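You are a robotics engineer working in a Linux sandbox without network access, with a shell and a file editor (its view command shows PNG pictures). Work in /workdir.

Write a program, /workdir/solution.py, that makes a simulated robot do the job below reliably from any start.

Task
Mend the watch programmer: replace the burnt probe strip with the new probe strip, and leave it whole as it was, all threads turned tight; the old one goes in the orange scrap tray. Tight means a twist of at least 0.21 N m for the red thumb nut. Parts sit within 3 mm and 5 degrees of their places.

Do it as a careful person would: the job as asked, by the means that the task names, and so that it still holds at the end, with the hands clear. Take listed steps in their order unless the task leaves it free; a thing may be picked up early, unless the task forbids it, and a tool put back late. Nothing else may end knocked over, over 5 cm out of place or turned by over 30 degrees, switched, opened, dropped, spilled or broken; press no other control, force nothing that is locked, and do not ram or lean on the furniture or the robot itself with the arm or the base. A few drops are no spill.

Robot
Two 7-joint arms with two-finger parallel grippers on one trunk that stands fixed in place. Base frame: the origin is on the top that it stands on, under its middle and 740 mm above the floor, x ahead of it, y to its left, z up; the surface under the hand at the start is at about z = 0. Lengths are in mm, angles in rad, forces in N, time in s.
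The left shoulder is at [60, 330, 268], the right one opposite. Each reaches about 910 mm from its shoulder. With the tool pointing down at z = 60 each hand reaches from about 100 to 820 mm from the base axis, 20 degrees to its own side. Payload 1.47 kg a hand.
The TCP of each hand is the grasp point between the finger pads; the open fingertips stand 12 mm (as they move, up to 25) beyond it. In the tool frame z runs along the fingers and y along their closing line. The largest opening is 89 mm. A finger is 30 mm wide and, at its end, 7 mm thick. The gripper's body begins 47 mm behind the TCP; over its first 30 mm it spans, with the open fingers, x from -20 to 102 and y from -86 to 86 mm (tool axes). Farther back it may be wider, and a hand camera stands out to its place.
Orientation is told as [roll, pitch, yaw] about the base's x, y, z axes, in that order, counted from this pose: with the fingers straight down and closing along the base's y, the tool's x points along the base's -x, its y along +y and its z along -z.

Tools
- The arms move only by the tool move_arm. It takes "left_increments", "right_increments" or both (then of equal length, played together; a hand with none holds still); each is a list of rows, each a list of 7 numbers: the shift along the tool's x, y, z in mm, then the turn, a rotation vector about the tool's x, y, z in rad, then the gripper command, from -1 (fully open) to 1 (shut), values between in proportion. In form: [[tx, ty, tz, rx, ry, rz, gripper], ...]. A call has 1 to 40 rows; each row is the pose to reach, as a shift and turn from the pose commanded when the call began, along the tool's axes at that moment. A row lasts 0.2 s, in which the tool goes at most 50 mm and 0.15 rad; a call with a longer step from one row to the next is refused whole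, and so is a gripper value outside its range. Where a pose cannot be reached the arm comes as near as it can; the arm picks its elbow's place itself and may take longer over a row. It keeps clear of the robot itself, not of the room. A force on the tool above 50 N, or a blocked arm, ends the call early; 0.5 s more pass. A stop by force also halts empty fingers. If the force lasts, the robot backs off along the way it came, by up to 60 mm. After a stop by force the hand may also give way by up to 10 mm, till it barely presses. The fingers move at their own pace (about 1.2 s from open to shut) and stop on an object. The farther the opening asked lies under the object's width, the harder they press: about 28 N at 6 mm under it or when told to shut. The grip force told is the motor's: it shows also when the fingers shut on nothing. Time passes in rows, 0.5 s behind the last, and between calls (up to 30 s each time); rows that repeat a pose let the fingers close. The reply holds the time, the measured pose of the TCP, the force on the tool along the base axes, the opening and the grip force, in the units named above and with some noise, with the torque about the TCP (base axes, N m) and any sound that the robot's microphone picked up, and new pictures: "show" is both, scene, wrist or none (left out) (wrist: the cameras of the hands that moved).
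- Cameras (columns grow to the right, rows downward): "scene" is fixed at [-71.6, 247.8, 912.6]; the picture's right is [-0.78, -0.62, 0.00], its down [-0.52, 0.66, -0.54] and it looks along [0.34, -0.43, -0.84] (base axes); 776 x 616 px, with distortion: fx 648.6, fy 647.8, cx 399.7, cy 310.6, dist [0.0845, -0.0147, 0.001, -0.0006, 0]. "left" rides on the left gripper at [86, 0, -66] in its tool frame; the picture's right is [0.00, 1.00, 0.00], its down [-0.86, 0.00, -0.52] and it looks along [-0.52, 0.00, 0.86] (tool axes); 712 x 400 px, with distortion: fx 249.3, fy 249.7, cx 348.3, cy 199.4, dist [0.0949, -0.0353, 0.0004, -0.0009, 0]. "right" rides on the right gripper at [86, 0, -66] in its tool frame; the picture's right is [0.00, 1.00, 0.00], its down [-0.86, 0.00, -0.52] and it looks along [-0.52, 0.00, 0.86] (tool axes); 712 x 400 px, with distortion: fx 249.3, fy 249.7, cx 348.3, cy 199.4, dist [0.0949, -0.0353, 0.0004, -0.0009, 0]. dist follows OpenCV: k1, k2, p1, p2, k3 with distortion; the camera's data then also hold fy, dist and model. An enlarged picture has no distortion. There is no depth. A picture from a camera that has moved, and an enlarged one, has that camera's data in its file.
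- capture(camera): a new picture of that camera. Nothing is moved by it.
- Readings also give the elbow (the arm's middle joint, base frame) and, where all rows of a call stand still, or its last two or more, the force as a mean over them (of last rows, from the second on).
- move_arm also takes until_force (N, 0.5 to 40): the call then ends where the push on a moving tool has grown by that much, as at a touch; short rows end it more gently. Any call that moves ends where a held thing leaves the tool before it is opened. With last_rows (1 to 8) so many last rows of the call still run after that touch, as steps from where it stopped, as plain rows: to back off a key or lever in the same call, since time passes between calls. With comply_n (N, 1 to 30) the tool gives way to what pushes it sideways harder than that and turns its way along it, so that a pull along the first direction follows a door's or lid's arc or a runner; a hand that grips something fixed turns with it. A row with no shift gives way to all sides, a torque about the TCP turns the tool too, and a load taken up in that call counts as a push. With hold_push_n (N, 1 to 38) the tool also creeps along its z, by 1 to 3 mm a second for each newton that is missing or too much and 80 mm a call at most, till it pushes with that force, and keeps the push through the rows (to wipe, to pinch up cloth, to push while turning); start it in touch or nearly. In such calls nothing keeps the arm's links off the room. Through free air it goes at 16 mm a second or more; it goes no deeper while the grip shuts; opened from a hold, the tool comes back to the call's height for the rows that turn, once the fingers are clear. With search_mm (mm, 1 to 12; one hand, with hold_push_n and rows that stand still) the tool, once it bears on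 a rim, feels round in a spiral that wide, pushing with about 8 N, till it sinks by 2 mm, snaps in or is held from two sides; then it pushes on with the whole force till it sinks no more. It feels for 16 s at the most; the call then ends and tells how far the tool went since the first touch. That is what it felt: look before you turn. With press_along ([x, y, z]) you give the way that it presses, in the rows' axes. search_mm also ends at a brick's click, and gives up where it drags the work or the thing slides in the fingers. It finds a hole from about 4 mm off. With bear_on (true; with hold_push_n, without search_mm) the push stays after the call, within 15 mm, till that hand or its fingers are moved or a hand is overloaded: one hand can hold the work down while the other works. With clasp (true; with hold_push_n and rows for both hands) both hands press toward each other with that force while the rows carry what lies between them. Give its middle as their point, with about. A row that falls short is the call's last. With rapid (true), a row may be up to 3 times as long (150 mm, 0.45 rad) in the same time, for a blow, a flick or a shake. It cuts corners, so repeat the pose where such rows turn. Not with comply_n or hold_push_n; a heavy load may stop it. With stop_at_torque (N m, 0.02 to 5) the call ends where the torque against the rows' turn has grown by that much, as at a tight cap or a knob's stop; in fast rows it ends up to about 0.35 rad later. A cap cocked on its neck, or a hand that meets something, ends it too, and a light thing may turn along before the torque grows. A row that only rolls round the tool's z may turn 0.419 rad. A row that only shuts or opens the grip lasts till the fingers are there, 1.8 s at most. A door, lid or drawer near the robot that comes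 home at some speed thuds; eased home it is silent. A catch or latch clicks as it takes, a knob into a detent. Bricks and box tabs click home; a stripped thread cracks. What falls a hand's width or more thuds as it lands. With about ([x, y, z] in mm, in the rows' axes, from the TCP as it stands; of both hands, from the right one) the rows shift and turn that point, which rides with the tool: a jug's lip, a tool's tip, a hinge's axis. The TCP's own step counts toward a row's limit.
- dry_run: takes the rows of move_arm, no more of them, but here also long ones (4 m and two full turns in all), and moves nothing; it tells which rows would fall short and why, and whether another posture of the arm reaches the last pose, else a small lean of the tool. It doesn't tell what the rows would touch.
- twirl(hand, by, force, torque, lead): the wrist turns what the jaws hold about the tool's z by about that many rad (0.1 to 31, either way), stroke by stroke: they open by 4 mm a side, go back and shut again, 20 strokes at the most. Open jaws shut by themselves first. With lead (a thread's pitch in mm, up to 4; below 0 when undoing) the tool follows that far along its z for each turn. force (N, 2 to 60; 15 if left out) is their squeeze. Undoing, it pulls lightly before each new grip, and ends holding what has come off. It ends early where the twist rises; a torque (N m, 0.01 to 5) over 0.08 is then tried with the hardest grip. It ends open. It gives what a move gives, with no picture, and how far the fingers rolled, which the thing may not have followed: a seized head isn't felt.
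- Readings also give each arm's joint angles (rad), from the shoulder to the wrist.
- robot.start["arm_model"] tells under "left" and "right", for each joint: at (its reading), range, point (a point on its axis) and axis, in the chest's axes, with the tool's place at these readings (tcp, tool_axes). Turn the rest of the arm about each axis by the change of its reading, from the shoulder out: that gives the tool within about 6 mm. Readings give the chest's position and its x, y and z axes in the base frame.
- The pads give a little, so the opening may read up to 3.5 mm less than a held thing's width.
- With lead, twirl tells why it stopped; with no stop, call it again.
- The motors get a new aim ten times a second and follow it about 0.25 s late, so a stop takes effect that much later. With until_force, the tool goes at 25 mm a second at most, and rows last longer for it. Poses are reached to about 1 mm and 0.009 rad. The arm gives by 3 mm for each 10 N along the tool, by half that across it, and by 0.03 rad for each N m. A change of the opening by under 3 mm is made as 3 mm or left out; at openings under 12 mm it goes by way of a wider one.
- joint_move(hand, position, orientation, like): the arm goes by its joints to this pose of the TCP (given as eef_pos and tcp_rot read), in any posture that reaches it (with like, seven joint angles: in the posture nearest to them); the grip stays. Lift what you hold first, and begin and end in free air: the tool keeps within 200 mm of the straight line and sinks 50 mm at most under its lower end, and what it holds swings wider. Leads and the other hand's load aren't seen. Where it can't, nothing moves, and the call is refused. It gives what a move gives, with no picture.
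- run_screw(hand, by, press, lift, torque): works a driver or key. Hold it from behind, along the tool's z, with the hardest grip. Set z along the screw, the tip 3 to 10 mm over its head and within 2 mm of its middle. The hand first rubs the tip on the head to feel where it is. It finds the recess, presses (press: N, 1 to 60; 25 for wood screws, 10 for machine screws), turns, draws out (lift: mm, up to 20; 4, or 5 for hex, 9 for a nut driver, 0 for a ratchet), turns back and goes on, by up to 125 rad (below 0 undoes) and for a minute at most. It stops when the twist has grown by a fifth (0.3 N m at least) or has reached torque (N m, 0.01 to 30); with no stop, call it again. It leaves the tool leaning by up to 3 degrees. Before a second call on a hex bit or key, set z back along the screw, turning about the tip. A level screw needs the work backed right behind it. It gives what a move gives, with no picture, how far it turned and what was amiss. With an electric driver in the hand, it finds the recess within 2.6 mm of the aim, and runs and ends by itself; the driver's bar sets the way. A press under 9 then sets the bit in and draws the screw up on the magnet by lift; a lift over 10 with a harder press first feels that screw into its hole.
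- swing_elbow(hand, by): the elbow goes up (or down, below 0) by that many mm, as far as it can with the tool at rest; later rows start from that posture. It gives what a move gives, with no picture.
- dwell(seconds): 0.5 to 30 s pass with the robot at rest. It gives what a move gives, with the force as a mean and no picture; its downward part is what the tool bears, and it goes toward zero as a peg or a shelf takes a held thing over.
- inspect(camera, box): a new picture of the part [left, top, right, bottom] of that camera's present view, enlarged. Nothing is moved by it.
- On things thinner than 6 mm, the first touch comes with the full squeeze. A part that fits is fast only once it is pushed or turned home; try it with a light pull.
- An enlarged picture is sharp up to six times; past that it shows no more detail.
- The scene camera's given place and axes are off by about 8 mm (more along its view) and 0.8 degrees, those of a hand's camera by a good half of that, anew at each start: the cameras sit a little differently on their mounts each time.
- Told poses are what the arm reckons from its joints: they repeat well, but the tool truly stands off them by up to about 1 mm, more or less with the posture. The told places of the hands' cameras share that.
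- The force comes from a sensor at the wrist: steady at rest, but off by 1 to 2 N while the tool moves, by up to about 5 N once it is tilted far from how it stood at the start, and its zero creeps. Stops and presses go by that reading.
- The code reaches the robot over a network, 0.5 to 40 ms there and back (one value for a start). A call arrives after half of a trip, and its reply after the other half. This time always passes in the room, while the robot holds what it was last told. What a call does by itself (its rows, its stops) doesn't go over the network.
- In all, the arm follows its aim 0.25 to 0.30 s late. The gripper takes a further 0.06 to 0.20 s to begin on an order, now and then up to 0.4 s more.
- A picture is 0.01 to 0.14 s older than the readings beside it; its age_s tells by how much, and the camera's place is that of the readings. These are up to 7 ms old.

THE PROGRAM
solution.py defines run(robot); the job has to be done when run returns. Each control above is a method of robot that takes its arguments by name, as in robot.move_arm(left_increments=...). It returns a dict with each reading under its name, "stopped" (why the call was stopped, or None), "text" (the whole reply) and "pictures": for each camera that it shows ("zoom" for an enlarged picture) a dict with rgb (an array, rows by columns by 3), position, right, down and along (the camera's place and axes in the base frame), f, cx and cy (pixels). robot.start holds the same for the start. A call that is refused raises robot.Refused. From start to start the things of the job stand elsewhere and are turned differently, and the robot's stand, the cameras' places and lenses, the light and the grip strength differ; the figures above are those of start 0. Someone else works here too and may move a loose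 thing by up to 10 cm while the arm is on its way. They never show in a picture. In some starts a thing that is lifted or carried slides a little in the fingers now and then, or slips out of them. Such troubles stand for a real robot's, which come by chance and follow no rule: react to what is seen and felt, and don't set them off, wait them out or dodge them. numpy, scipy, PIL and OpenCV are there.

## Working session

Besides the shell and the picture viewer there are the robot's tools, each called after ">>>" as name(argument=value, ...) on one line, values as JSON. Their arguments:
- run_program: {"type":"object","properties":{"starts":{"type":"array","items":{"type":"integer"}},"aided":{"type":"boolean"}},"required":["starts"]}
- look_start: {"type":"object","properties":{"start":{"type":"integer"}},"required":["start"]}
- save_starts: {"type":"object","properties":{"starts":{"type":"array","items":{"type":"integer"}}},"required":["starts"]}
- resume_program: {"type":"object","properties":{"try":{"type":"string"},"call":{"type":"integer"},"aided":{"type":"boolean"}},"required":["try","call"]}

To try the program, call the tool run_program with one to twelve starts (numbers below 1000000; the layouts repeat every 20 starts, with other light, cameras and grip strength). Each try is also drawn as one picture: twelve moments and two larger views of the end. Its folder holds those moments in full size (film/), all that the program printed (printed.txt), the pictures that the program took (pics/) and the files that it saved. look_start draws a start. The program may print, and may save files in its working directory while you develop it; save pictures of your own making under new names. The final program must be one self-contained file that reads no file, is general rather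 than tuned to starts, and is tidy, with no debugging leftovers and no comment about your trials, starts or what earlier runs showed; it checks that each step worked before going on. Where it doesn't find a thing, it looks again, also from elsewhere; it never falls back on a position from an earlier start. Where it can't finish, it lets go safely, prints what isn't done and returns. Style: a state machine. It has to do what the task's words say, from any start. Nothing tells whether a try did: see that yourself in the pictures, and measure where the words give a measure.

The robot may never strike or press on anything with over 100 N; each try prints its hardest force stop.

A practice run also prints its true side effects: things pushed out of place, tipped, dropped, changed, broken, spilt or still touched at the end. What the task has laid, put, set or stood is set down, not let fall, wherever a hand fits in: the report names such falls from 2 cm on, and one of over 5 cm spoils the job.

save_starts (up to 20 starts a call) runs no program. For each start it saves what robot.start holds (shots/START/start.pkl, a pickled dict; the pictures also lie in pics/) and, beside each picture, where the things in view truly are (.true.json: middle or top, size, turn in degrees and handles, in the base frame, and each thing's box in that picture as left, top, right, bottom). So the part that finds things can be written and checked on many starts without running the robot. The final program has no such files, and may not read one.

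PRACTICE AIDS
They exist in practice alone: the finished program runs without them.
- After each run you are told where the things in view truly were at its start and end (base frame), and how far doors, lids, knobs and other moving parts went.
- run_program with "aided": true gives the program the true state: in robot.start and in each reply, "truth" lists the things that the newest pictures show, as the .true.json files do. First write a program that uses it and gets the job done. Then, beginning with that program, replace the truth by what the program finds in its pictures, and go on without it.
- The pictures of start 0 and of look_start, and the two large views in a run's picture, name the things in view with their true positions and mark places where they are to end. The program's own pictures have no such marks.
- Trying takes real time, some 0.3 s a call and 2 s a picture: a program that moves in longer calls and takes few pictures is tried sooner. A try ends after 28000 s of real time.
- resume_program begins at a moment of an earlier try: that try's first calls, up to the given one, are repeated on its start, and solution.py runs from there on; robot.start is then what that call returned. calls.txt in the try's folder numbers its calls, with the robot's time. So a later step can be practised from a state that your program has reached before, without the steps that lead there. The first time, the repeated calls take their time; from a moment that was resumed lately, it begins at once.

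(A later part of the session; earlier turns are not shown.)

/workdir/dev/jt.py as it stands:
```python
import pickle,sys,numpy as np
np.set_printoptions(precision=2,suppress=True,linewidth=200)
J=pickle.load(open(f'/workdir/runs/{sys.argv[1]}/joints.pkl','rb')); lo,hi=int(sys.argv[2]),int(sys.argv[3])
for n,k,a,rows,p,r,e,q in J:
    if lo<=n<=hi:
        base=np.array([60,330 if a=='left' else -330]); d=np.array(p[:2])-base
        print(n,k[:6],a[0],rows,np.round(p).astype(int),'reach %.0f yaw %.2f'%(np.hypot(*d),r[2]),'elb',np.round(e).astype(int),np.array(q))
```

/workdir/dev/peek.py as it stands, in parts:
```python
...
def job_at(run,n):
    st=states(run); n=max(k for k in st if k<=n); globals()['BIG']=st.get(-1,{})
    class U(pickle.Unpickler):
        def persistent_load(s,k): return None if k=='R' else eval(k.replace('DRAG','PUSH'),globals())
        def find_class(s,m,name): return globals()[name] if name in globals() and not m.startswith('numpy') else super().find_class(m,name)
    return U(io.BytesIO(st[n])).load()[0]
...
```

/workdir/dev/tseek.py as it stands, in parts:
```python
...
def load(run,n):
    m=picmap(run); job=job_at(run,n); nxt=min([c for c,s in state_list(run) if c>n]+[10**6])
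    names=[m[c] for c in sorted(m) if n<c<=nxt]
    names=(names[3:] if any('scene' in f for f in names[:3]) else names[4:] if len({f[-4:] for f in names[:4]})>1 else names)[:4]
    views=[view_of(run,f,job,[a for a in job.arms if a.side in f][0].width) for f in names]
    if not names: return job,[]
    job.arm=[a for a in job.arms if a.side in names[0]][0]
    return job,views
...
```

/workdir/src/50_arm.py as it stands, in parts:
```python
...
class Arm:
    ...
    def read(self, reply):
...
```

```bash
cd /workdir; cat /tmp/r173.py; cat dev/tseek.py; cat dev/peek.py; cat dev/debug.py
```

```text
exec(open('/workdir/dev/peek.py').read())
run='072_start173'; m=picmap(run)
cams={'left':Camera(),'right':Camera()}
def V(c,width=52):
    side=m[c].split('_')[1]
    v=View(loadpic(f'/workdir/runs/{run}/pics/{m[c]}.png'),cams[side])
    axes=np.column_stack([(0,1,0),(-.857,0,-.516),(-.516,0,.857)])
    tool=v.told@inverse(frame((86,0,-66),turn(rotvec(axes))))
    v.blinds=Arm.fingers(types.SimpleNamespace(width=width,pose=tool)); return v
cams['left'].table=table_colour(V(7,89)); cams['right'].table=table_colour(V(13,89))
dev=flat(230,-205,0,-np.pi/2)
import os
if os.path.exists('/tmp/c173.pkl'): cams['left'].error,cams['right'].error=pickle.load(open('/tmp/c173.pkl','rb'))
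else:
    for side,cs in (('left',(19,21,23,25)),('right',(30,32,34,36))):
        print(calibrate([V(c,89) for c in cs],dev,cams[side])[1],cams[side].error)
    pickle.dump((cams['left'].error,cams['right'].error),open('/tmp/c173.pkl','wb'))
arms=[types.SimpleNamespace(base=np.array([60,y])) for y in (330,-330.)]
new=Part('new',STRIP,shift(z=35),None,pose=flat(125,-67,0,np.radians(-132)))
parts=[new,Part('plate',PLATE,None,Place.TABLE,pose=flat(289,120,0,np.radians(-68))),Part('bar',BAR,None,Place.TABLE,pose=flat(337,-183,0,-np.pi/2)),
 Part('burnt',BURNT_STRIP,None,Place.TRAY,pose=flat(280,-525,4,-np.pi/2))]
room=Room(arms,parts); room.device=dev; room.tray=flat(280,-525,0,-np.pi/2)
ov=[V(c,89) for c in (7,9,13,15)]; room.leaflet=find_leaflet(ov,dev)[1]; room.map_table(ov)
groups=[(285,287,289,291),(294,296,298,300),(317,319,321,323),(345,348,350,352),(368,370,372,374),(379,381,383,385),(402,404,406,408),(411,413,415,417),(422,424,426,428),(437,439,441,443),(446,448,450,452),(458,460,462,464),(539,541,543,545)]
"""Offline test of seek_long on the FIND states of runs: python3 dev/tseek.py RUNGLOB... """
exec(open('/workdir/dev/peek.py').read())
import time, os
def cases(pattern):
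    for d in sorted(glob.glob(f'/workdir/runs/{pattern}')):
        run=os.path.basename(d); log=open(d+'/log.txt').read() if os.path.exists(d+'/states.pkl') else ''
        for mt in re.finditer(r'^\[(\d+) \d+s\] FIND.*?\n(.*?)(?=^\[\d+ \d+s\]|\Z)',log,re.M|re.S):
            t=re.search(r"SUMMARY exam .*\(\[(.*?)\], (\d+)\)|SUMMARY fell .*'centre': \[(.*?)\].*'tilt': (\d+)",mt.group(2))
            if t: yield run,int(mt.group(1)),np.array(eval(t.group(1) or t.group(3))),int(t.group(2) or t.group(4))
def load(run,n):
    m=picmap(run); job=job_at(run,n); nxt=min([c for c,s in state_list(run) if c>n]+[10**6])
    names=[m[c] for c in sorted(m) if n<c<=nxt]
    names=(names[3:] if any('scene' in f for f in names[:3]) else names[4:] if len({f[-4:] for f in names[:4]})>1 else names)[:4]
    views=[view_of(run,f,job,[a for a in job.arms if a.side in f][0].width) for f in names]
    if not names: return job,[]
    job.arm=[a for a in job.arms if a.side in names[0]][0]
    return job,views
def test(run,n,true,ttilt,show=0):
    job=job_at(run,n)
    if job.part.kind.is_small: return
    job,views=load(run,n); part=job.part; room=job.room
    t=time.time(); room.walls=getattr(room,'walls',[])
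    if len(views)<2: return
    volume=room.volume(part.pose,views,part)
    ways=sorted(seek_long(part.kind,volume,job.seat_for(job.arm),room.nooks(part)),key=lambda w:-w[0]*room.likelihood(part,*w[1:]))
    def desc(w):
        c=apply(w[1]@part.kind.lie(w[2]),(0,0,6 if part.kind is PLATE else part.kind.size[2]/2))
        return c,'ev %4.0f x%.2f lean %4.1f tilt %.2f err %s'%(w[0],room.likelihood(part,*w[1:]),w[2],tilt(w[1]),(c-true).round())
    ok=bool(ways) and np.linalg.norm(desc(ways[0])[0]-true)<7 and abs(np.degrees(tilt(ways[0][1]@part.kind.lie(ways[0][2])))-ttilt)<25
    print('OK ' if ok else 'BAD',run,n,part.name[:9],true.round(),ttilt,'%.0fs'%(time.time()-t),'|',' | '.join(desc(w)[1] for w in ways[:2 if ok else 3]),flush=True)
    return [overlay(v,[(part.kind.shape,ways[0][1]@part.kind.lie(ways[0][2]))] if ways else []) for v in views]
def job(c): test(*c)
if __name__=='__main__':
    cs=[]; seen=set()
    for a in sys.argv[1:]:
        for c in cases(a):
            key=(c[0],tuple(c[2]))
            if key not in seen and job_at(c[0],c[1]).part.kind is not NUT: seen.add(key); cs.append(c)
    import multiprocessing as mp
    cv2.setNumThreads(1)
    with mp.Pool(2) as p: p.map(job,cs,1)
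"""Offline access to a run: job states, pictures, overlays."""
import glob, io, json, pickle, sys, types
for _f in sorted(glob.glob('/workdir/src/*.py')): exec(open(_f).read())
np.set_printoptions(precision=2,suppress=True,linewidth=180)
def loadpic(path):
    p=json.load(open(path.replace('.png','.json'))); p['rgb']=cv2.imread(path)[...,::-1].copy(); return p
def overlay(view,items,sc=1):
    im=cv2.resize(view.rgb.astype('u1')[...,::-1],None,fx=sc,fy=sc,interpolation=cv2.INTER_CUBIC)
    for shape,pose in items:
        s=Scan(view,shape,pose,1)
        if s.count:
            for u in s.origin: cv2.circle(im,tuple(np.rint(((u+.5)*sc-.5)*16).astype(int)),16,(0,255,255),-1,cv2.LINE_AA,4)
    return im
def tile(ims,cols,out='/workdir/m0.png'):
    h=max(i.shape[0] for i in ims); w=max(i.shape[1] for i in ims)
    W=np.zeros((h*((len(ims)+cols-1)//cols),w*cols,3),'u1')
    for k,i in enumerate(ims): W[k//cols*h:k//cols*h+i.shape[0],k%cols*w:k%cols*w+i.shape[1]]=i
    cv2.imwrite(out,W)
def ortho(view,pose,xr,yr,z,res):
    X,Y=np.meshgrid(np.arange(xr[0],xr[1],res),np.arange(yr[1],yr[0],-res))
    return view.sample(view.rgb,view.project(apply(pose,np.dstack([X,Y,X*0+z])))).astype('u1')[...,::-1].copy()
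def states(run): return pickle.load(open(f'/workdir/runs/{run}/states.pkl','rb'))
def job_at(run,n):
    st=states(run); n=max(k for k in st if k<=n); globals()['BIG']=st.get(-1,{})
    class U(pickle.Unpickler):
        def persistent_load(s,k): return None if k=='R' else eval(k.replace('DRAG','PUSH'),globals())
        def find_class(s,m,name): return globals()[name] if name in globals() and not m.startswith('numpy') else super().find_class(m,name)
    return U(io.BytesIO(st[n])).load()[0]
def view_of(run,name,job,width=None):
    side=name.split('_')[1]
    arm=[a for a in job.arms if a.side==side]
    v=View(loadpic(f'/workdir/runs/{run}/pics/{name}.png'), arm[0].camera if arm else Camera())
    if arm:
        axes=np.column_stack([(0,1,0),(-.857,0,-.516),(-.516,0,.857)])
        v.tool=v.told@inverse(frame((86,0,-66),turn(rotvec(axes))))
        if width:
            a=types.SimpleNamespace(width=width,pose=v.tool); v.blinds=Arm.fingers(a)
    return v
def picmap(run):
    calls=[l.split() for l in open(f'/workdir/runs/{run}/calls.txt')]
    caps=[int(c[0]) for c in calls if c[-1]=='capture']
    fs=[f.split('/')[-1][:-4] for f in sorted(glob.glob(f'/workdir/runs/{run}/pics/*.png'),key=lambda f:int(f.split('/')[-1].split('_')[0])) if '/000_' not in f]
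    caps=caps[len(caps)-len(fs):]
    return dict(zip(caps,fs))
def held_view(run,c,m):
    job=job_at(run,c); arm=job.arm
    v=View(loadpic(f'/workdir/runs/{run}/pics/{m[c]}.png'),arm.camera,arm.fingers()); return job,v
import re
def state_list(run): return [(int(a),b) for a,b in re.findall(r'^\[(\d+) \d+s\] (\w+)',open(f'/workdir/runs/{run}/log.txt').read(),re.M)]


# ======== development wrapper
import pickle, io, time
np.set_printoptions(precision=2, suppress=True, linewidth=200)
RESUME = None
BIG = {}
JOINTS = []
STOP = None
class Counting:
    def __init__(s, r): s.__dict__.update(r=r, n=0, clock=0, truth=[], last=None)
    def __getattr__(s, k):
        v = getattr(s.r, k)
        if k in ("start", "Refused"): return v
        def f(**kw):
            s.n += 1
            rep = v(**kw); s.clock = rep.get("clock", s.clock)
            if rep.get("truth"):
                for t in rep["truth"]:
                    if t["name"] in ("leaflet", "orange scrap tray") and "centre" in t:
                        o = s.__dict__.setdefault("was", {}).get(t["name"], t["centre"]); s.was[t["name"]] = t["centre"]
                        if np.linalg.norm(np.subtract(o, t["centre"])) > 3: print("   !! MOVED", s.n, t["name"], o, t["centre"])
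                s.truth = rep["truth"]
            t = rep.get("text", "")
            for a in ("left", "right"):
                if a + "_elbow" in rep and (kw.get("hand") == a or a + "_increments" in kw):
                    JOINTS.append((s.n, k, a, len(kw.get(a + "_increments", ())), rep[a + "_eef_pos"], rep[a + "_tcp_rot"], rep[a + "_elbow"], rep[a + "_joint angles"]))
            for l in t.split("\n"):
                if "sound" in l or ("out of reach" in l and k != "swing_elbow") or ("fall short" in l): print("   !!", s.n, l[:170])
            if rep.get("stopped") and "as was asked" not in rep["stopped"]: print("   !!", s.n, rep["stopped"][:150], *[(rep[a + "_elbow"], rep[a + "_joint angles"]) for a in ("left", "right") if "blocked" in rep["stopped"] and a in rep["stopped"]])
            return rep
        return f
_fit = fit
def fit(kind, guess, views, spans, freedom):
    p, sh = _fit(kind, guess, views, spans, freedom)
    d = inverse(guess) @ p
    print("   fit %.2f" % sh, d[:3, 3].round(1), (1000 * rotvec(d[:3, :3])).round().astype(int), "at", p[:3, 3].round(1))
    return p, sh
_cal = calibrate
def calibrate(views, guess, camera):
    p, sh = _cal(views, guess, camera)
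    print("   cal %.2f n=%d" % (sh, len(views)), camera.error[:3], (1000 * camera.error[3:]).round(), p[:2, 3], "%.4f" % heading(p))
    return p, sh
_tighten = Wrench.turn
def _turn(self, angle, step=0.4, **stops):
    r0 = self.arm.roll(self.arm.aim); s = _tighten(self, angle, step, **stops)
    LOG.append(f"{self.arm.roll(self.arm.aim) - r0:.2f}:{self.arm.torque[2]:.2f}:{np.linalg.norm(self.arm.force[:2]):.0f}" if abs(angle) > 0.06 else f"{self.arm.torque[2]:.2f}")
    return s
LOG = []
Wrench.turn = _turn
_ch = Job.check_hold
def _check(self):
    h0 = self.held.copy()
    try: _ch(self)
    finally:
        d = inverse(h0) @ self.held; p = self.arm.pose @ self.held
        c = apply(p, (0, 0, {BAR: 9, PLATE: 5.7, STRIP: 10, BURNT_STRIP: 10, NUT: 9.5, MODULE: 5.5, BARE_PLATE: 5.7}[self.part.kind]))
        t = true_of(self, tname(self.part), c)
        s = f"   hold d {d[:3, 3].round(1)} {(1000 * rotvec(d[:3, :3])).round().astype(int)}"
        if t: s += f" | true-est {((np.array(t['centre']) - c) @ self.arm.pose[:3, :3]).round(1)} span {t['foot_top_z'][1] - t['foot_top_z'][0]:.0f} est tilt {1000 * tilt(p):.0f}"
        print(s)
Job.check_hold = _check
KINDS = dict(NUT=NUT, BAR=BAR, PLATE=PLATE, STRIP=STRIP, BURNT_STRIP=BURNT_STRIP, MODULE=MODULE, BARE_PLATE=BARE_PLATE)
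def run(robot):
    import sys, traceback
    out = sys.stdout; sys.stdout = open("log.txt", "w", buffering=1)
    try: _run(robot)
    except Exception: traceback.print_exc(file=sys.stdout)
    finally:
        sys.stdout.close(); sys.stdout = out
        L = [l.strip()[:110] for l in open("log.txt") if any(k in l for k in ("Setback", "MOVED", "Error", "SUMMARY"))]
        print("\n".join(L[-2:]))
def _run(robot):
    R = Counting(robot)
    class P(pickle.Pickler):
        def persistent_id(s, o):
            if o is R: return "R"
            if isinstance(o, Kind): return [k for k, v in KINDS.items() if v is o][0]
            if isinstance(o, enum.Enum): return type(o).__name__ + "." + o.name
            if isinstance(o, View): return "None"
            if isinstance(o, Chart): return "Chart()"
            if isinstance(o, np.ndarray) and o.size > 20000:
                BIG.setdefault(hash(o.tobytes()), o); return f"BIG[{hash(o.tobytes())}]"
            if isinstance(o, type) and o.__module__ == Job.__module__: return o.__name__
    class U(pickle.Unpickler):
        def persistent_load(s, k): return R if k == "R" else eval(k.replace("DRAG", "PUSH"))
    saved = {-1: BIG}
    if RESUME:
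        found = []
        for name, call in RESUME:
            old = pickle.load(open(f"/workdir/runs/{name}/states.pkl", "rb")); BIG.update(old.get(-1, {}))
            job, state = U(io.BytesIO(old[call])).load(); del old
            miss = sum(np.linalg.norm(a.pose[:3, 3] - robot.start[a.side + "_eef_pos"]) for a in job.arms)
            found.append((miss, name, call, job, state))
        miss, name, R.n, job, state = min(found, key=lambda f: f[0]); del found
        print("resumed", name, R.n, "miss", round(miss, 1))
        if "prepare" in globals(): state = prepare(job, state) or state
    else:
        job, state = Job(R), State.SURVEY
    try:
        while state is not State.END:
            b = io.BytesIO(); P(b).dump((job, state)); saved[R.n] = b.getvalue()
            extra = ""
            if state is State.SIGHT:
                extra = f"{job.arm.side} tool {inverse(job.held)[:2, 3].round()} roll {job.arm.roll(job.pose_for(job.arm) @ inverse(job.held)):.1f} -> {job.target.name} {job.goal[:2, 3].round()} {np.degrees(heading(job.goal)):.0f} roll {job.arm.roll(job.goal @ inverse(job.held)):.1f}"
            if state not in (State.NEXT, State.PLAN): print(f"[{R.n} {R.clock:.0f}s] {state.name} {job.part.name if job.part and state is State.SIGHT else ''} {extra}")
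            if STOP and STOP(job, state): break
            state = job.advance(state)
            if LOG: print("   turns", " ".join(LOG)); LOG.clear()
        if job.room.walls: print("ELBOW", [(a.side, round(clearance(shift(*a.base)[None], POINT, job.room.walls).item()), *min([(round(clearance(shift(*j[6])[None], POINT, job.room.walls).item()), j[0]) for j in JOINTS if j[2] == a.side] or [()])) for a in job.arms], sum(j[1] == "swing_elbow" for j in JOINTS))
        print("SUMMARY calls", R.n, "clock", round(R.clock), "MB", __import__("resource").getrusage(0).ru_maxrss // 1000, "left", [str(s) for s in job.steps][:1])
    finally:
        pickle.dump(saved, open("states.pkl", "wb")); pickle.dump(JOINTS, open("joints.pkl", "wb"))
def tname(part): return "watch module" if part.carrier else part.name.replace("left ", "").replace("right ", "")
def true_of(job, name, near):
    c=[t for t in job.robot.truth if name in t["name"] and "centre" in t]
    return min(c,key=lambda t:np.linalg.norm(np.array(t["centre"])-near)) if c else None
```

```bash
cd /workdir; sed -n 478,508p runs/073_start173/calls.txt | cut -c1-200; awk '/^\[520 /,/^\[553 /' runs/073_start173/log.txt | cut -c1-220; python3 dev/jt.py 073_start173 520 546; ls runs/073_start173/pics | tail -70 | grep png | tr '\n' ' '
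```

```text
478 1410.5 s capture
479 1414.5 s move_arm
480 1414.5 s capture
481 1444.5 s move_arm
482 1444.6 s dry_run
483 1445.7 s move_arm
484 1446.9 s move_arm
485 1447.8 s move_arm
486 1448.8 s move_arm
487 1450.8 s move_arm
488 1452.2 s move_arm
489 1453.4 s move_arm
490 1459.3 s move_arm
491 1460.8 s joint_move
492 1463.8 s move_arm
493 1465.4 s move_arm
494 1468.6 s move_arm
495 1470.0 s move_arm
496 1471.4 s move_arm
497 1473.0 s move_arm
498 1474.1 s move_arm
499 1476.1 s move_arm
500 1477.6 s joint_move
501 1483.0 s move_arm
502 1483.8 s move_arm
503 1485.8 s move_arm
504 1486.9 s move_arm
505 1488.1 s move_arm
506 1489.9 s move_arm
507 1492.5 s move_arm
508 1492.5 s capture
[520 1444s] PICK_UP  
[527 1452s] LIFT  
   hold d [0. 0. 0.] [0 0 0] | true-est [-0.2 -1.   3.7] span 32 est tilt 96
[528 1453s] TURN_OVER  
Setback in TURN_OVER: the right fingers don't get the new probe strip
[536 1473s] RECOVER  
[536 1473s] LIFT  
   hold d [0. 0. 0.] [0 0 0] | true-est [-0.  -1.1  3.8] span 36 est tilt 785
[537 1474s] CARRY  
   hold d [0. 0. 0.] [0 0 0] | true-est [-0.1 -0.5  4.3] span 41 est tilt 3
[540 1483s] LOWER  
   down [-0.3  0.1  7.9] [ 0.5 -0.4 -1.7] [ 0.08  0.09 -0.01]
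[543 1487s] RELEASE  
[545 1490s] FIND  
   fit 0.23 [ 1.6  2.8 -3.1] [12  3  3] at [ 232.7 -207.4   31.9]
   fit 0.44 [-0.2 -0.3 -0.3] [-9 -4 -5] at [350.3 310.   -2.6]
   fit 0.55 [-0.2  0.1  0.5] [-1  2  4] at [350.2 309.8   8.8]
   fit 0.42 [-0.8  0.2  0.6] [37 36 11] at [349.1 310.   -2.2]
   fit 0.56 [-0.   0.3 -0.7] [ 30 -38 -13] at [350.3 310.    9.5]
   fit 0.36 [ 1.   0.4 -0.7] [ -4 -40 -19] at [353.1 310.4   1.5]
   fit 0.50 [ 0.3 -0.6  1.1] [-6 49 24] at [352.  310.6  12.7]
   fit 0.26 [-1.4 -1.7  0.5] [-30 -11   0] at [233.1 428.7  -3.4]
   fit 0.35 [0.1 1.2 0.5] [-29   6  11] at [260.1 439.5   0.2]
   fit 0.40 [0.9 2.  0.3] [-6  2  5] at [234.4 440.1  -1.3]
   fit 0.30 [1.8 0.4 0.1] [ 16  -3 -15] at [218.1 428.5  -1.7]
   fit 0.42 [1.6 2.3 0.9] [-32   7   0] at [206.8 440.3  -0.3]
   fit 0.27 [ 0.6 -0.7  0.2] [-25  -5   2] at [204.7 429.3   0.5]
   way 39 0.4800000000000001 [348.99 310.07  -5.46] 156 0.09 3.1
   way 32 0.4800000000000001 [350.21 309.84  -6.19] 158 0.0 3.1
SUMMARY exam True None lean 3.1 tilt 0.00 [349. 310.   8.] ([351.0, 313.0, 9.0], 152)
[553 1504s] SIGHT new probe strip left tool [-40.   0.] roll -0.3 -> TABLE [352. 312.] 158 roll -0.3
520 move_a l 39 [ 124 -155  123] reach 489 yaw 1.34 elb [ 84 223 545] [ 1.26  0.2   0.19  2.12 -0.05  0.82 -0.33]
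522 move_a l 2 [ 121 -152   72] reach 486 yaw 1.34 elb [ 86 210 539] [ 1.29  0.25  0.17  2.25 -0.17  0.56 -0.21]
523 move_a l 3 [ 123 -154   50] reach 488 yaw 1.34 elb [ 90 195 532] [ 1.29  0.31  0.16  2.25 -0.2   0.5  -0.19]
524 move_a l 2 [ 122 -156   51] reach 490 yaw 1.34 elb [ 90 194 531] [ 1.3   0.31  0.16  2.24 -0.2   0.52 -0.19]
525 move_a l 2 [ 121 -156   50] reach 490 yaw 1.34 elb [ 90 194 531] [ 1.3   0.31  0.16  2.24 -0.2   0.52 -0.18]
526 move_a l 7 [ 123 -156   29] reach 491 yaw 1.34 elb [ 93 179 523] [ 1.3   0.37  0.14  2.24 -0.23  0.47 -0.17]
527 move_a l 1 [ 123 -157   29] reach 491 yaw 1.34 elb [ 93 180 523] [ 1.3   0.37  0.14  2.24 -0.23  0.47 -0.17]
528 move_a l 3 [ 123 -157   43] reach 491 yaw 1.34 elb [ 92 188 528] [ 1.29  0.33  0.16  2.24 -0.21  0.5  -0.18]
529 move_a l 26 [339   0 220] reach 432 yaw -3.14 elb [ 59 411 554] [ 1.24 -0.42 -0.52  2.64  0.89  0.48 -0.02]
530 joint_ r 0 [ 420 -111  350] reach 422 yaw -3.14 elb [  57 -331  566] [ 0.53 -0.19  0.01  1.89  0.    1.44  0.55]
531 move_a r 10 [ 420 -111  304] reach 422 yaw -3.14 elb [  16 -378  559] [ 0.57 -0.38 -0.33  2.37  0.76  1.05 -0.11]
532 move_a r 5 [420 -61 254] reach 449 yaw -3.14 elb [  45 -358  564] [ 0.65 -0.27 -0.27  2.42  0.91  0.88 -0.19]
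533 move_a r 13 [419 -25 219] reach 471 yaw -3.14 elb [  71 -336  565] [ 0.7  -0.16 -0.22  2.41  1.04  0.78 -0.27]
534 move_a r 1 [420 -26 218] reach 471 yaw 3.14 elb [  71 -336  565] [ 0.7  -0.15 -0.22  2.42  1.04  0.78 -0.26]
535 move_a r 1 [419 -25 219] reach 471 yaw 3.14 elb [  71 -336  565] [ 0.7  -0.16 -0.22  2.42  1.04  0.77 -0.27]
536 move_a r 5 [ 419 -111  303] reach 420 yaw 3.14 elb [  14 -377  558] [ 0.55 -0.39 -0.31  2.38  0.76  1.05 -0.12]
537 move_a l 1 [340   0 223] reach 432 yaw -3.14 elb [ 58 412 554] [ 1.23 -0.42 -0.51  2.64  0.87  0.49 -0.01]
538 move_a r 7 [ 420 -111  350] reach 421 yaw 3.14 elb [  55 -330  566] [ 0.49 -0.19  0.05  1.9   0.01  1.44  0.54]
539 joint_ r 0 [ 269 -331  620] reach 209 yaw 3.14 elb [ -91 -330  524] [ 0.   -0.71  0.    1.52 -0.    1.93  0.  ]
540 move_a l 24 [351 312  50] reach 292 yaw 2.76 elb [ 52 374 562] [ 0.62 -0.25 -0.63  2.87 -0.32  0.5  -0.09]
541 move_a l 1 [351 312  50] reach 292 yaw 2.76 elb [ 52 374 562] [ 0.62 -0.25 -0.63  2.87 -0.32  0.5  -0.09]
542 move_a l 5 [351 312  34] reach 291 yaw 2.76 elb [ 71 362 564] [ 0.65 -0.18 -0.65  2.88 -0.28  0.41 -0.13]
543 move_a l 15 [351 312  34] reach 292 yaw 2.76 elb [ 71 361 564] [ 0.65 -0.17 -0.65  2.88 -0.27  0.42 -0.13]
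544 move_a l 1 [351 312  34] reach 292 yaw 2.76 elb [ 72 361 564] [ 0.65 -0.17 -0.65  2.88 -0.28  0.41 -0.13]
545 move_a l 6 [351 312 129] reach 291 yaw 2.76 elb [-21 411 543] [ 0.56 -0.54 -0.52  2.79 -0.34  0.87 -0.07]
546 move_a l 10 [379 259 230] reach 327 yaw 2.02 elb [ -4 437 539] [ 0.82 -0.58 -0.52  2.49 -0.3   1.18 -0.63]
514_right.png 519_right.png 521_right.png 523_right.png 534_left.png 536_left.png 538_left.png 567_left.png 569_left.png 571_left.png 573_left.png 592_left.png 594_left.png 596_left.png 598_left.png 617_left.png 619_left.png 621_left.png 623_left.png 628_left.png 630_left.png 634_right.png 636_right.png 640_left.png 642_left.png 644_left.png 646_left.png 652_right.png 654_right.png 656_right.png 658_right.png 661_right.png 663_right.png 665_right.png 667_right.png 
```

```bash
cd /workdir; cat src/45_parts.py; grep -n "def meeting" -A32 src/60_planning.py
```

```text
# ---------------------------------------------------------------- the parts

GOOD_FIT, FAIR_FIT = 0.6, 0.52    # shares of a part's edges that have to show
QUARTER_LEANS = np.arange(-1, 3) * np.pi / 2


def prism(length, width, radius, *levels):
    return np.vstack([rounded(length, width, radius, 0, z) for z in levels])


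@dataclass
class Sketch:
    """A small part in two colours. Its layers are convex solids, each with how much it shows of both."""

    colours: tuple
    middle: float        # the height of its body's middle
    turns: tuple         # about its own axis, that make it look different
    rests: list          # how it is turned when it comes to rest with its edges in sight
    from_above: list
    from_below: list

    def draw(self, view, pose, half):
        """Where it shows each colour, in a patch about its middle."""
        corner = view.project(apply(pose, self.middle * UP)) - half
        patch = np.zeros((2 * half + 1, 2 * half + 1, 2), np.uint8)
        for solid, shows in self.from_above if (inverse(pose) @ view.pose)[2, 3] > 0 else self.from_below:
            outline = cv2.convexHull(np.rint(16 * (view.project(apply(pose, solid)) - corner)).astype(np.int32))
            cv2.fillConvexPoly(patch, outline, shows, cv2.LINE_8, 4)
        return np.moveaxis(patch, 2, 0).astype(np.float32)


KNOB, HUB, CASE = prism(27.6, 27.6, 13.8, 6.5, 19), prism(16, 16, 8, 0, 6.5), prism(33, 39, 8, 1, 10)
ON_HUB_AND_RIM = [spin(z=yaw) @ spin(y=0.73) for yaw in np.arange(10) * np.pi / 5]
EIGHTHS = np.arange(4) * np.pi / 4
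NUT_SKETCH = Sketch((dark_red, brass), 13.0, (0,), [frame(), *ON_HUB_AND_RIM],
                    [(KNOB, (2, 0)), (prism(8, 8, 4, 19), (0, 0))],
                    [(KNOB, (2, 0)), (HUB, (0, 0)), (prism(16, 16, 8, 0), (0, 3)), (prism(7, 7, 3.5, 0), (0, 0))])
MODULE_SKETCH = Sketch((blue_or_black, black), 5.5, EIGHTHS,
                       [spin(z=yaw) @ spin(y=lean) for yaw in EIGHTHS for lean in (0, np.pi)],
                       [(CASE, (1, 0)), (prism(*DISPLAY, 11), (1, 1))], [(CASE, (1, 0))])


@dataclass(eq=False)
class Kind:
    """What a kind of part looks like and how it is held."""

    shape: Shape
    blot: Blot
    size: tuple          # length, width, height
    grip_height: float   # of the TCP above its foot
    grip_places: tuple   # of the TCP along it, toward the camera; the best one first
    symmetry: int        # how many ways round it fits
    entry: float         # how far above its seat it meets the studs or the brackets
    sketch: Sketch = None

    @property
    def is_small(self):
        return self.size[0] < WIDE_OPEN

    @property
    def squeeze(self):
        """The opening for a full grip; not narrower, so that empty fingers catch nothing else."""
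        return self.size[1] - 8

    def is_between(self, opening):
        """Whether fingers that have shut to this opening have the part."""
        return -4 < opening - self.size[1] < 2.5

    @property
    def box(self):
        length, width, height = self.size
        return np.array([-length / 2, -width / 2, 0]), np.array([length / 2, width / 2, height])

    @property
    def ends(self):
        return np.array([(end * (self.size[0] / 2 - 15), 0, 0) for end in (-1, 1)])

    @property
    def underside(self):
        length, width, _ = self.size
        return np.array([(x, y, 0) for x in np.linspace(-length / 2, length / 2, int(length / 20) + 2)
                         for y in (-width / 2, 0, width / 2)])

    def places_round(self, best):
        """All places along it where the fingers can take it, the nearest to the best one first."""
        return sorted((x for x in range(-100, 101, 20) if abs(x) < self.size[0] / 2 - 20), key=lambda x: abs(x - best))

    def breadth(self, lean):
        """What the fingers have to span when the part has tipped over by lean."""
        return self.size[2 if lean % np.pi and not self.is_small else 1]

    def lie(self, lean):
        """The pose of a part that has tipped over by lean, in its stance: a frame in the middle of its lowest side.

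        A small part tips about the stance's y, a long one about its length.
        """
        length, width, height = self.size
        if not self.is_small:
            return shift(z=(width if lean % np.pi else height) / 2) @ spin(x=lean) @ shift(z=-height / 2)
        middle, sine, cosine = self.sketch.middle, np.sin(lean), np.cos(lean)
        rise = max((length / 2 - 1) * sine + (height - middle) * abs(cosine), 8 * sine + middle * cosine)
        return shift(z=rise) @ spin(y=lean) @ shift(z=-middle)


NUT = Kind(nut_shape(), Blot(red, 16, 26, 26), (30, 30, 19), 28.0, (0,), 7, 16.0, NUT_SKETCH)
MODULE = Kind(module_shape(), Blot(blue_or_black, 8, 33, 39), (33, 39, 11), 27.5, (0,), 2, 4.0, MODULE_SKETCH)
BAR = Kind(bar_shape(), Blot(not_brown, 14, 256, 26), (256, 24, 18), 30.0, (0, 12, -12), 1, 27.2)
PLATE = Kind(plate_shape(), Blot(not_brown, 8, 256, 54), (256, 54, 19), 22.5, (0, 8, -8), 1, 53.0)
BARE_PLATE = replace(PLATE, shape=plate_shape(modules=False), size=(256, 54, 12))
STRIP = Kind(strip_shape(), Blot(green, 10, 190, 30), (190, 30, 15), 26.0, (0, 15, 30, 45, 60, -20, -40, -60), 2, 5.0)
BURNT_STRIP = replace(STRIP, shape=strip_shape(probes=False))


class Place(enum.Enum):
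    SEAT = "in its seat"
    TABLE = "on the table"
    TRAY = "in the scrap tray"


@dataclass(eq=False)
class Part:
    name: str
    kind: Kind
    seat: np.ndarray         # in the frame of its carrier, or else of the programmer
    place: Place = None      # None while it is in none of them
    carrier: "Part" = None
    pose: np.ndarray = None  # its stance, if it has tipped over; None while it rides on its carrier
    lean: float = 0.0        # how far it has tipped over
    twist: float = 0.0       # what a nut has been turned up to
    is_in_the_way: bool = False

    @property
    def opening(self):
        return self.kind.breadth(self.lean) + 22

    @property
    def needs_turning_over(self):
        return self.lean and not self.kind.is_small and self.kind is not BURNT_STRIP


@contextlib.contextmanager
def supposing(parts, **values):
    """Let the parts have other values for a while, to see what could be done then."""
    saved = [{name: getattr(part, name) for name in values} for part in parts]
    for part in parts:
        vars(part).update(values)
    try:
        yield
    finally:
        for part, before in zip(parts, saved):
            vars(part).update(before)


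@dataclass
class Step:
    part: Part
    place: Place
    twist: float = 0.0       # to turn a seated nut up to
    slack: float = 0.0       # the angle to turn it back by after that

    @property
    def done(self):
        return self.part.place is self.place and self.part.twist >= self.twist and not self.part.is_in_the_way

    def __str__(self):
        return f"{self.part.name} " + (f"turned up to {self.twist} N m" if self.twist else self.place.value)


def fit(kind, guess, views, spans, freedom):
    """The pose of a part near the guess by its edges, and the share of them that fits."""
    phases = np.linspace(-1, 1, 6, endpoint=False) * np.pi / 7 if kind is NUT else [0]
    fits = [refine(kind.shape, vote(kind.shape, guess @ spin(z=phase), views, spans), views, freedom)
            for phase in phases]
    return max(fits, key=lambda pair: pair[1])


def calibrate(views, guess, camera):
    """Find a camera's error from its views of the whole programmer. Gives that one's pose and the share that fits."""
    shape = whole_shape()
    seeds = []
    for view in views:
        rough = vote(shape, guess, [view], (27, 27, 21, 0, 0, 0.05), pitch=3)
        rough = vote(shape, rough, [view], (6, 6, 6, 0, 0, 0.025))
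        seeds.append(refine(shape, rough, [view], (5, 5, 5, 0.015, 0.015, 0.02)))
    best = max(share for _, share in seeds)
    good = [k for k, (_, share) in enumerate(seeds) if share >= 0.85 * best]
    pose, _ = refine(shape, guess, [views[k] for k in good], (20, 20, 0, 0, 0, 0.05), (1, 1, 0.6), camera,
                     [seeds[k][0] for k in good])
    return refine(shape, pose, views, (3, 3, 0, 0, 0, 0.02), (1.5, 1, 0.6, 0.4, 0.4), camera)
283:    def meeting(self, giver, grip, load, part):
284-        """The giver's pose for a hand-over between the arms, where grip is the taker's pose in its tool's frame.
285-
286-        Both tools tilt alike, each with its wrist toward its own arm.
287-        """
288-        obstacles = self.fixtures() + self.things(part)
289-        offers = np.array([flat(x, 0, z, 0) @ spin(x=np.pi + giver.mirror * np.pi / 4)
290-                           for x in (340, 400, 460) for z in range(100, 400, 40)])
291-        offers = offers[clearance(offers, load, obstacles) > 30]
292-        cost = offers[:, 2, 3] / 100 + sum(self.strain(arm, poses @ shift(z=back), WIDE_OPEN, obstacles)
293-                                           for arm, poses in ((giver, offers), (self.other(giver), offers @ grip))
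294-                                           for back in (0, -STAND_OFF))
295-        if np.isinf(cost.min()):
296-            raise OutOfReach("there is no room for a hand-over")
297-        return offers[cost.argmin()]
```

```bash
cd /workdir; grep -n "def strip_shape" -A26 src/30_shapes.py; grep -n "NESTS_X =" src/*.py; python3 - <<'E'
exec(open('/workdir/dev/peek.py').read())
j=job_at('073_start173',536)
for a in j.arms: print(a.side,a.width,a.opening)
import json
t=json.load(open(glob.glob('/workdir/start0/pics/000_scene.true.json')[0])) if glob.glob('/workdir/start0/pics/000_scene.true.json') else json.load(open(glob.glob('/workdir/shots/0/pics/*scene*.true.json')[0]))
for x in (t if isinstance(t,list) else t.get('things',t)):
    if 'strip' in x['name']: print(x)
E
```

```text
32:def strip_shape(probes=True):
33-    shape = Shape().block(188.6, 30, 0, 11.6)
34-    for x in NESTS_X if probes else ():
35-        shape.loop(rounded(13, 5, 1, x, 14.3)[[0, 4, 5, 9, 10, 14, 15, 19]])
36-    return shape
37-
38-
39-def module_shape(sides=True):
40-    """A watch module shows the outline of its display, or from behind that of its case."""
41-    shape = Shape().solid((-15, -18, 0), (15, 18, 10))
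42-    for (length, width, radius), z, face in ((DISPLAY, 11, UP), (BACK, 1.5, -UP)):
43-        shape.loop(rounded(length, width, radius, 0, z), face)
44-        for side in (-1, 1) if sides else ():
45-            shape.line((-10, side * width / 2, z), (10, side * width / 2, z), face, spacing=2.5)
46-            shape.line((side * length / 2, -12, z), (side * length / 2, 12, z), face)
47-    return shape
48-
49-
50-def drilled(length, width, foot, top, radius, underneath):
51-    """A block with holes for the studs, and round things of the radius underneath at the nests."""
52-    shape = Shape().block(length, width, foot, top)
53-    for x in (-STUD_X, STUD_X):
54-        shape.circle(x, 0, top, radius, count=16).circle(x, 0, foot, radius, count=16, face=-UP)
55-    for x in NESTS_X:
56-        shape.circle(x, 0, 0, underneath, count=16, face=-UP)
57-    return shape
58-
src/30_shapes.py:6:NESTS_X = (-75.0, -25.0, 25.0, 75.0)
left 31.6 3.0
right 44.4 44.4
{'name': 'new probe strip', 'centre': [305.0, 151.0, 10.0], 'size': [190.0, 30.0, 20.0], 'yaw': -171.0, 'tilt': 0, 'foot_top_z': [0.0, 20.0], 'box': [166, 436, 292, 521]}
```

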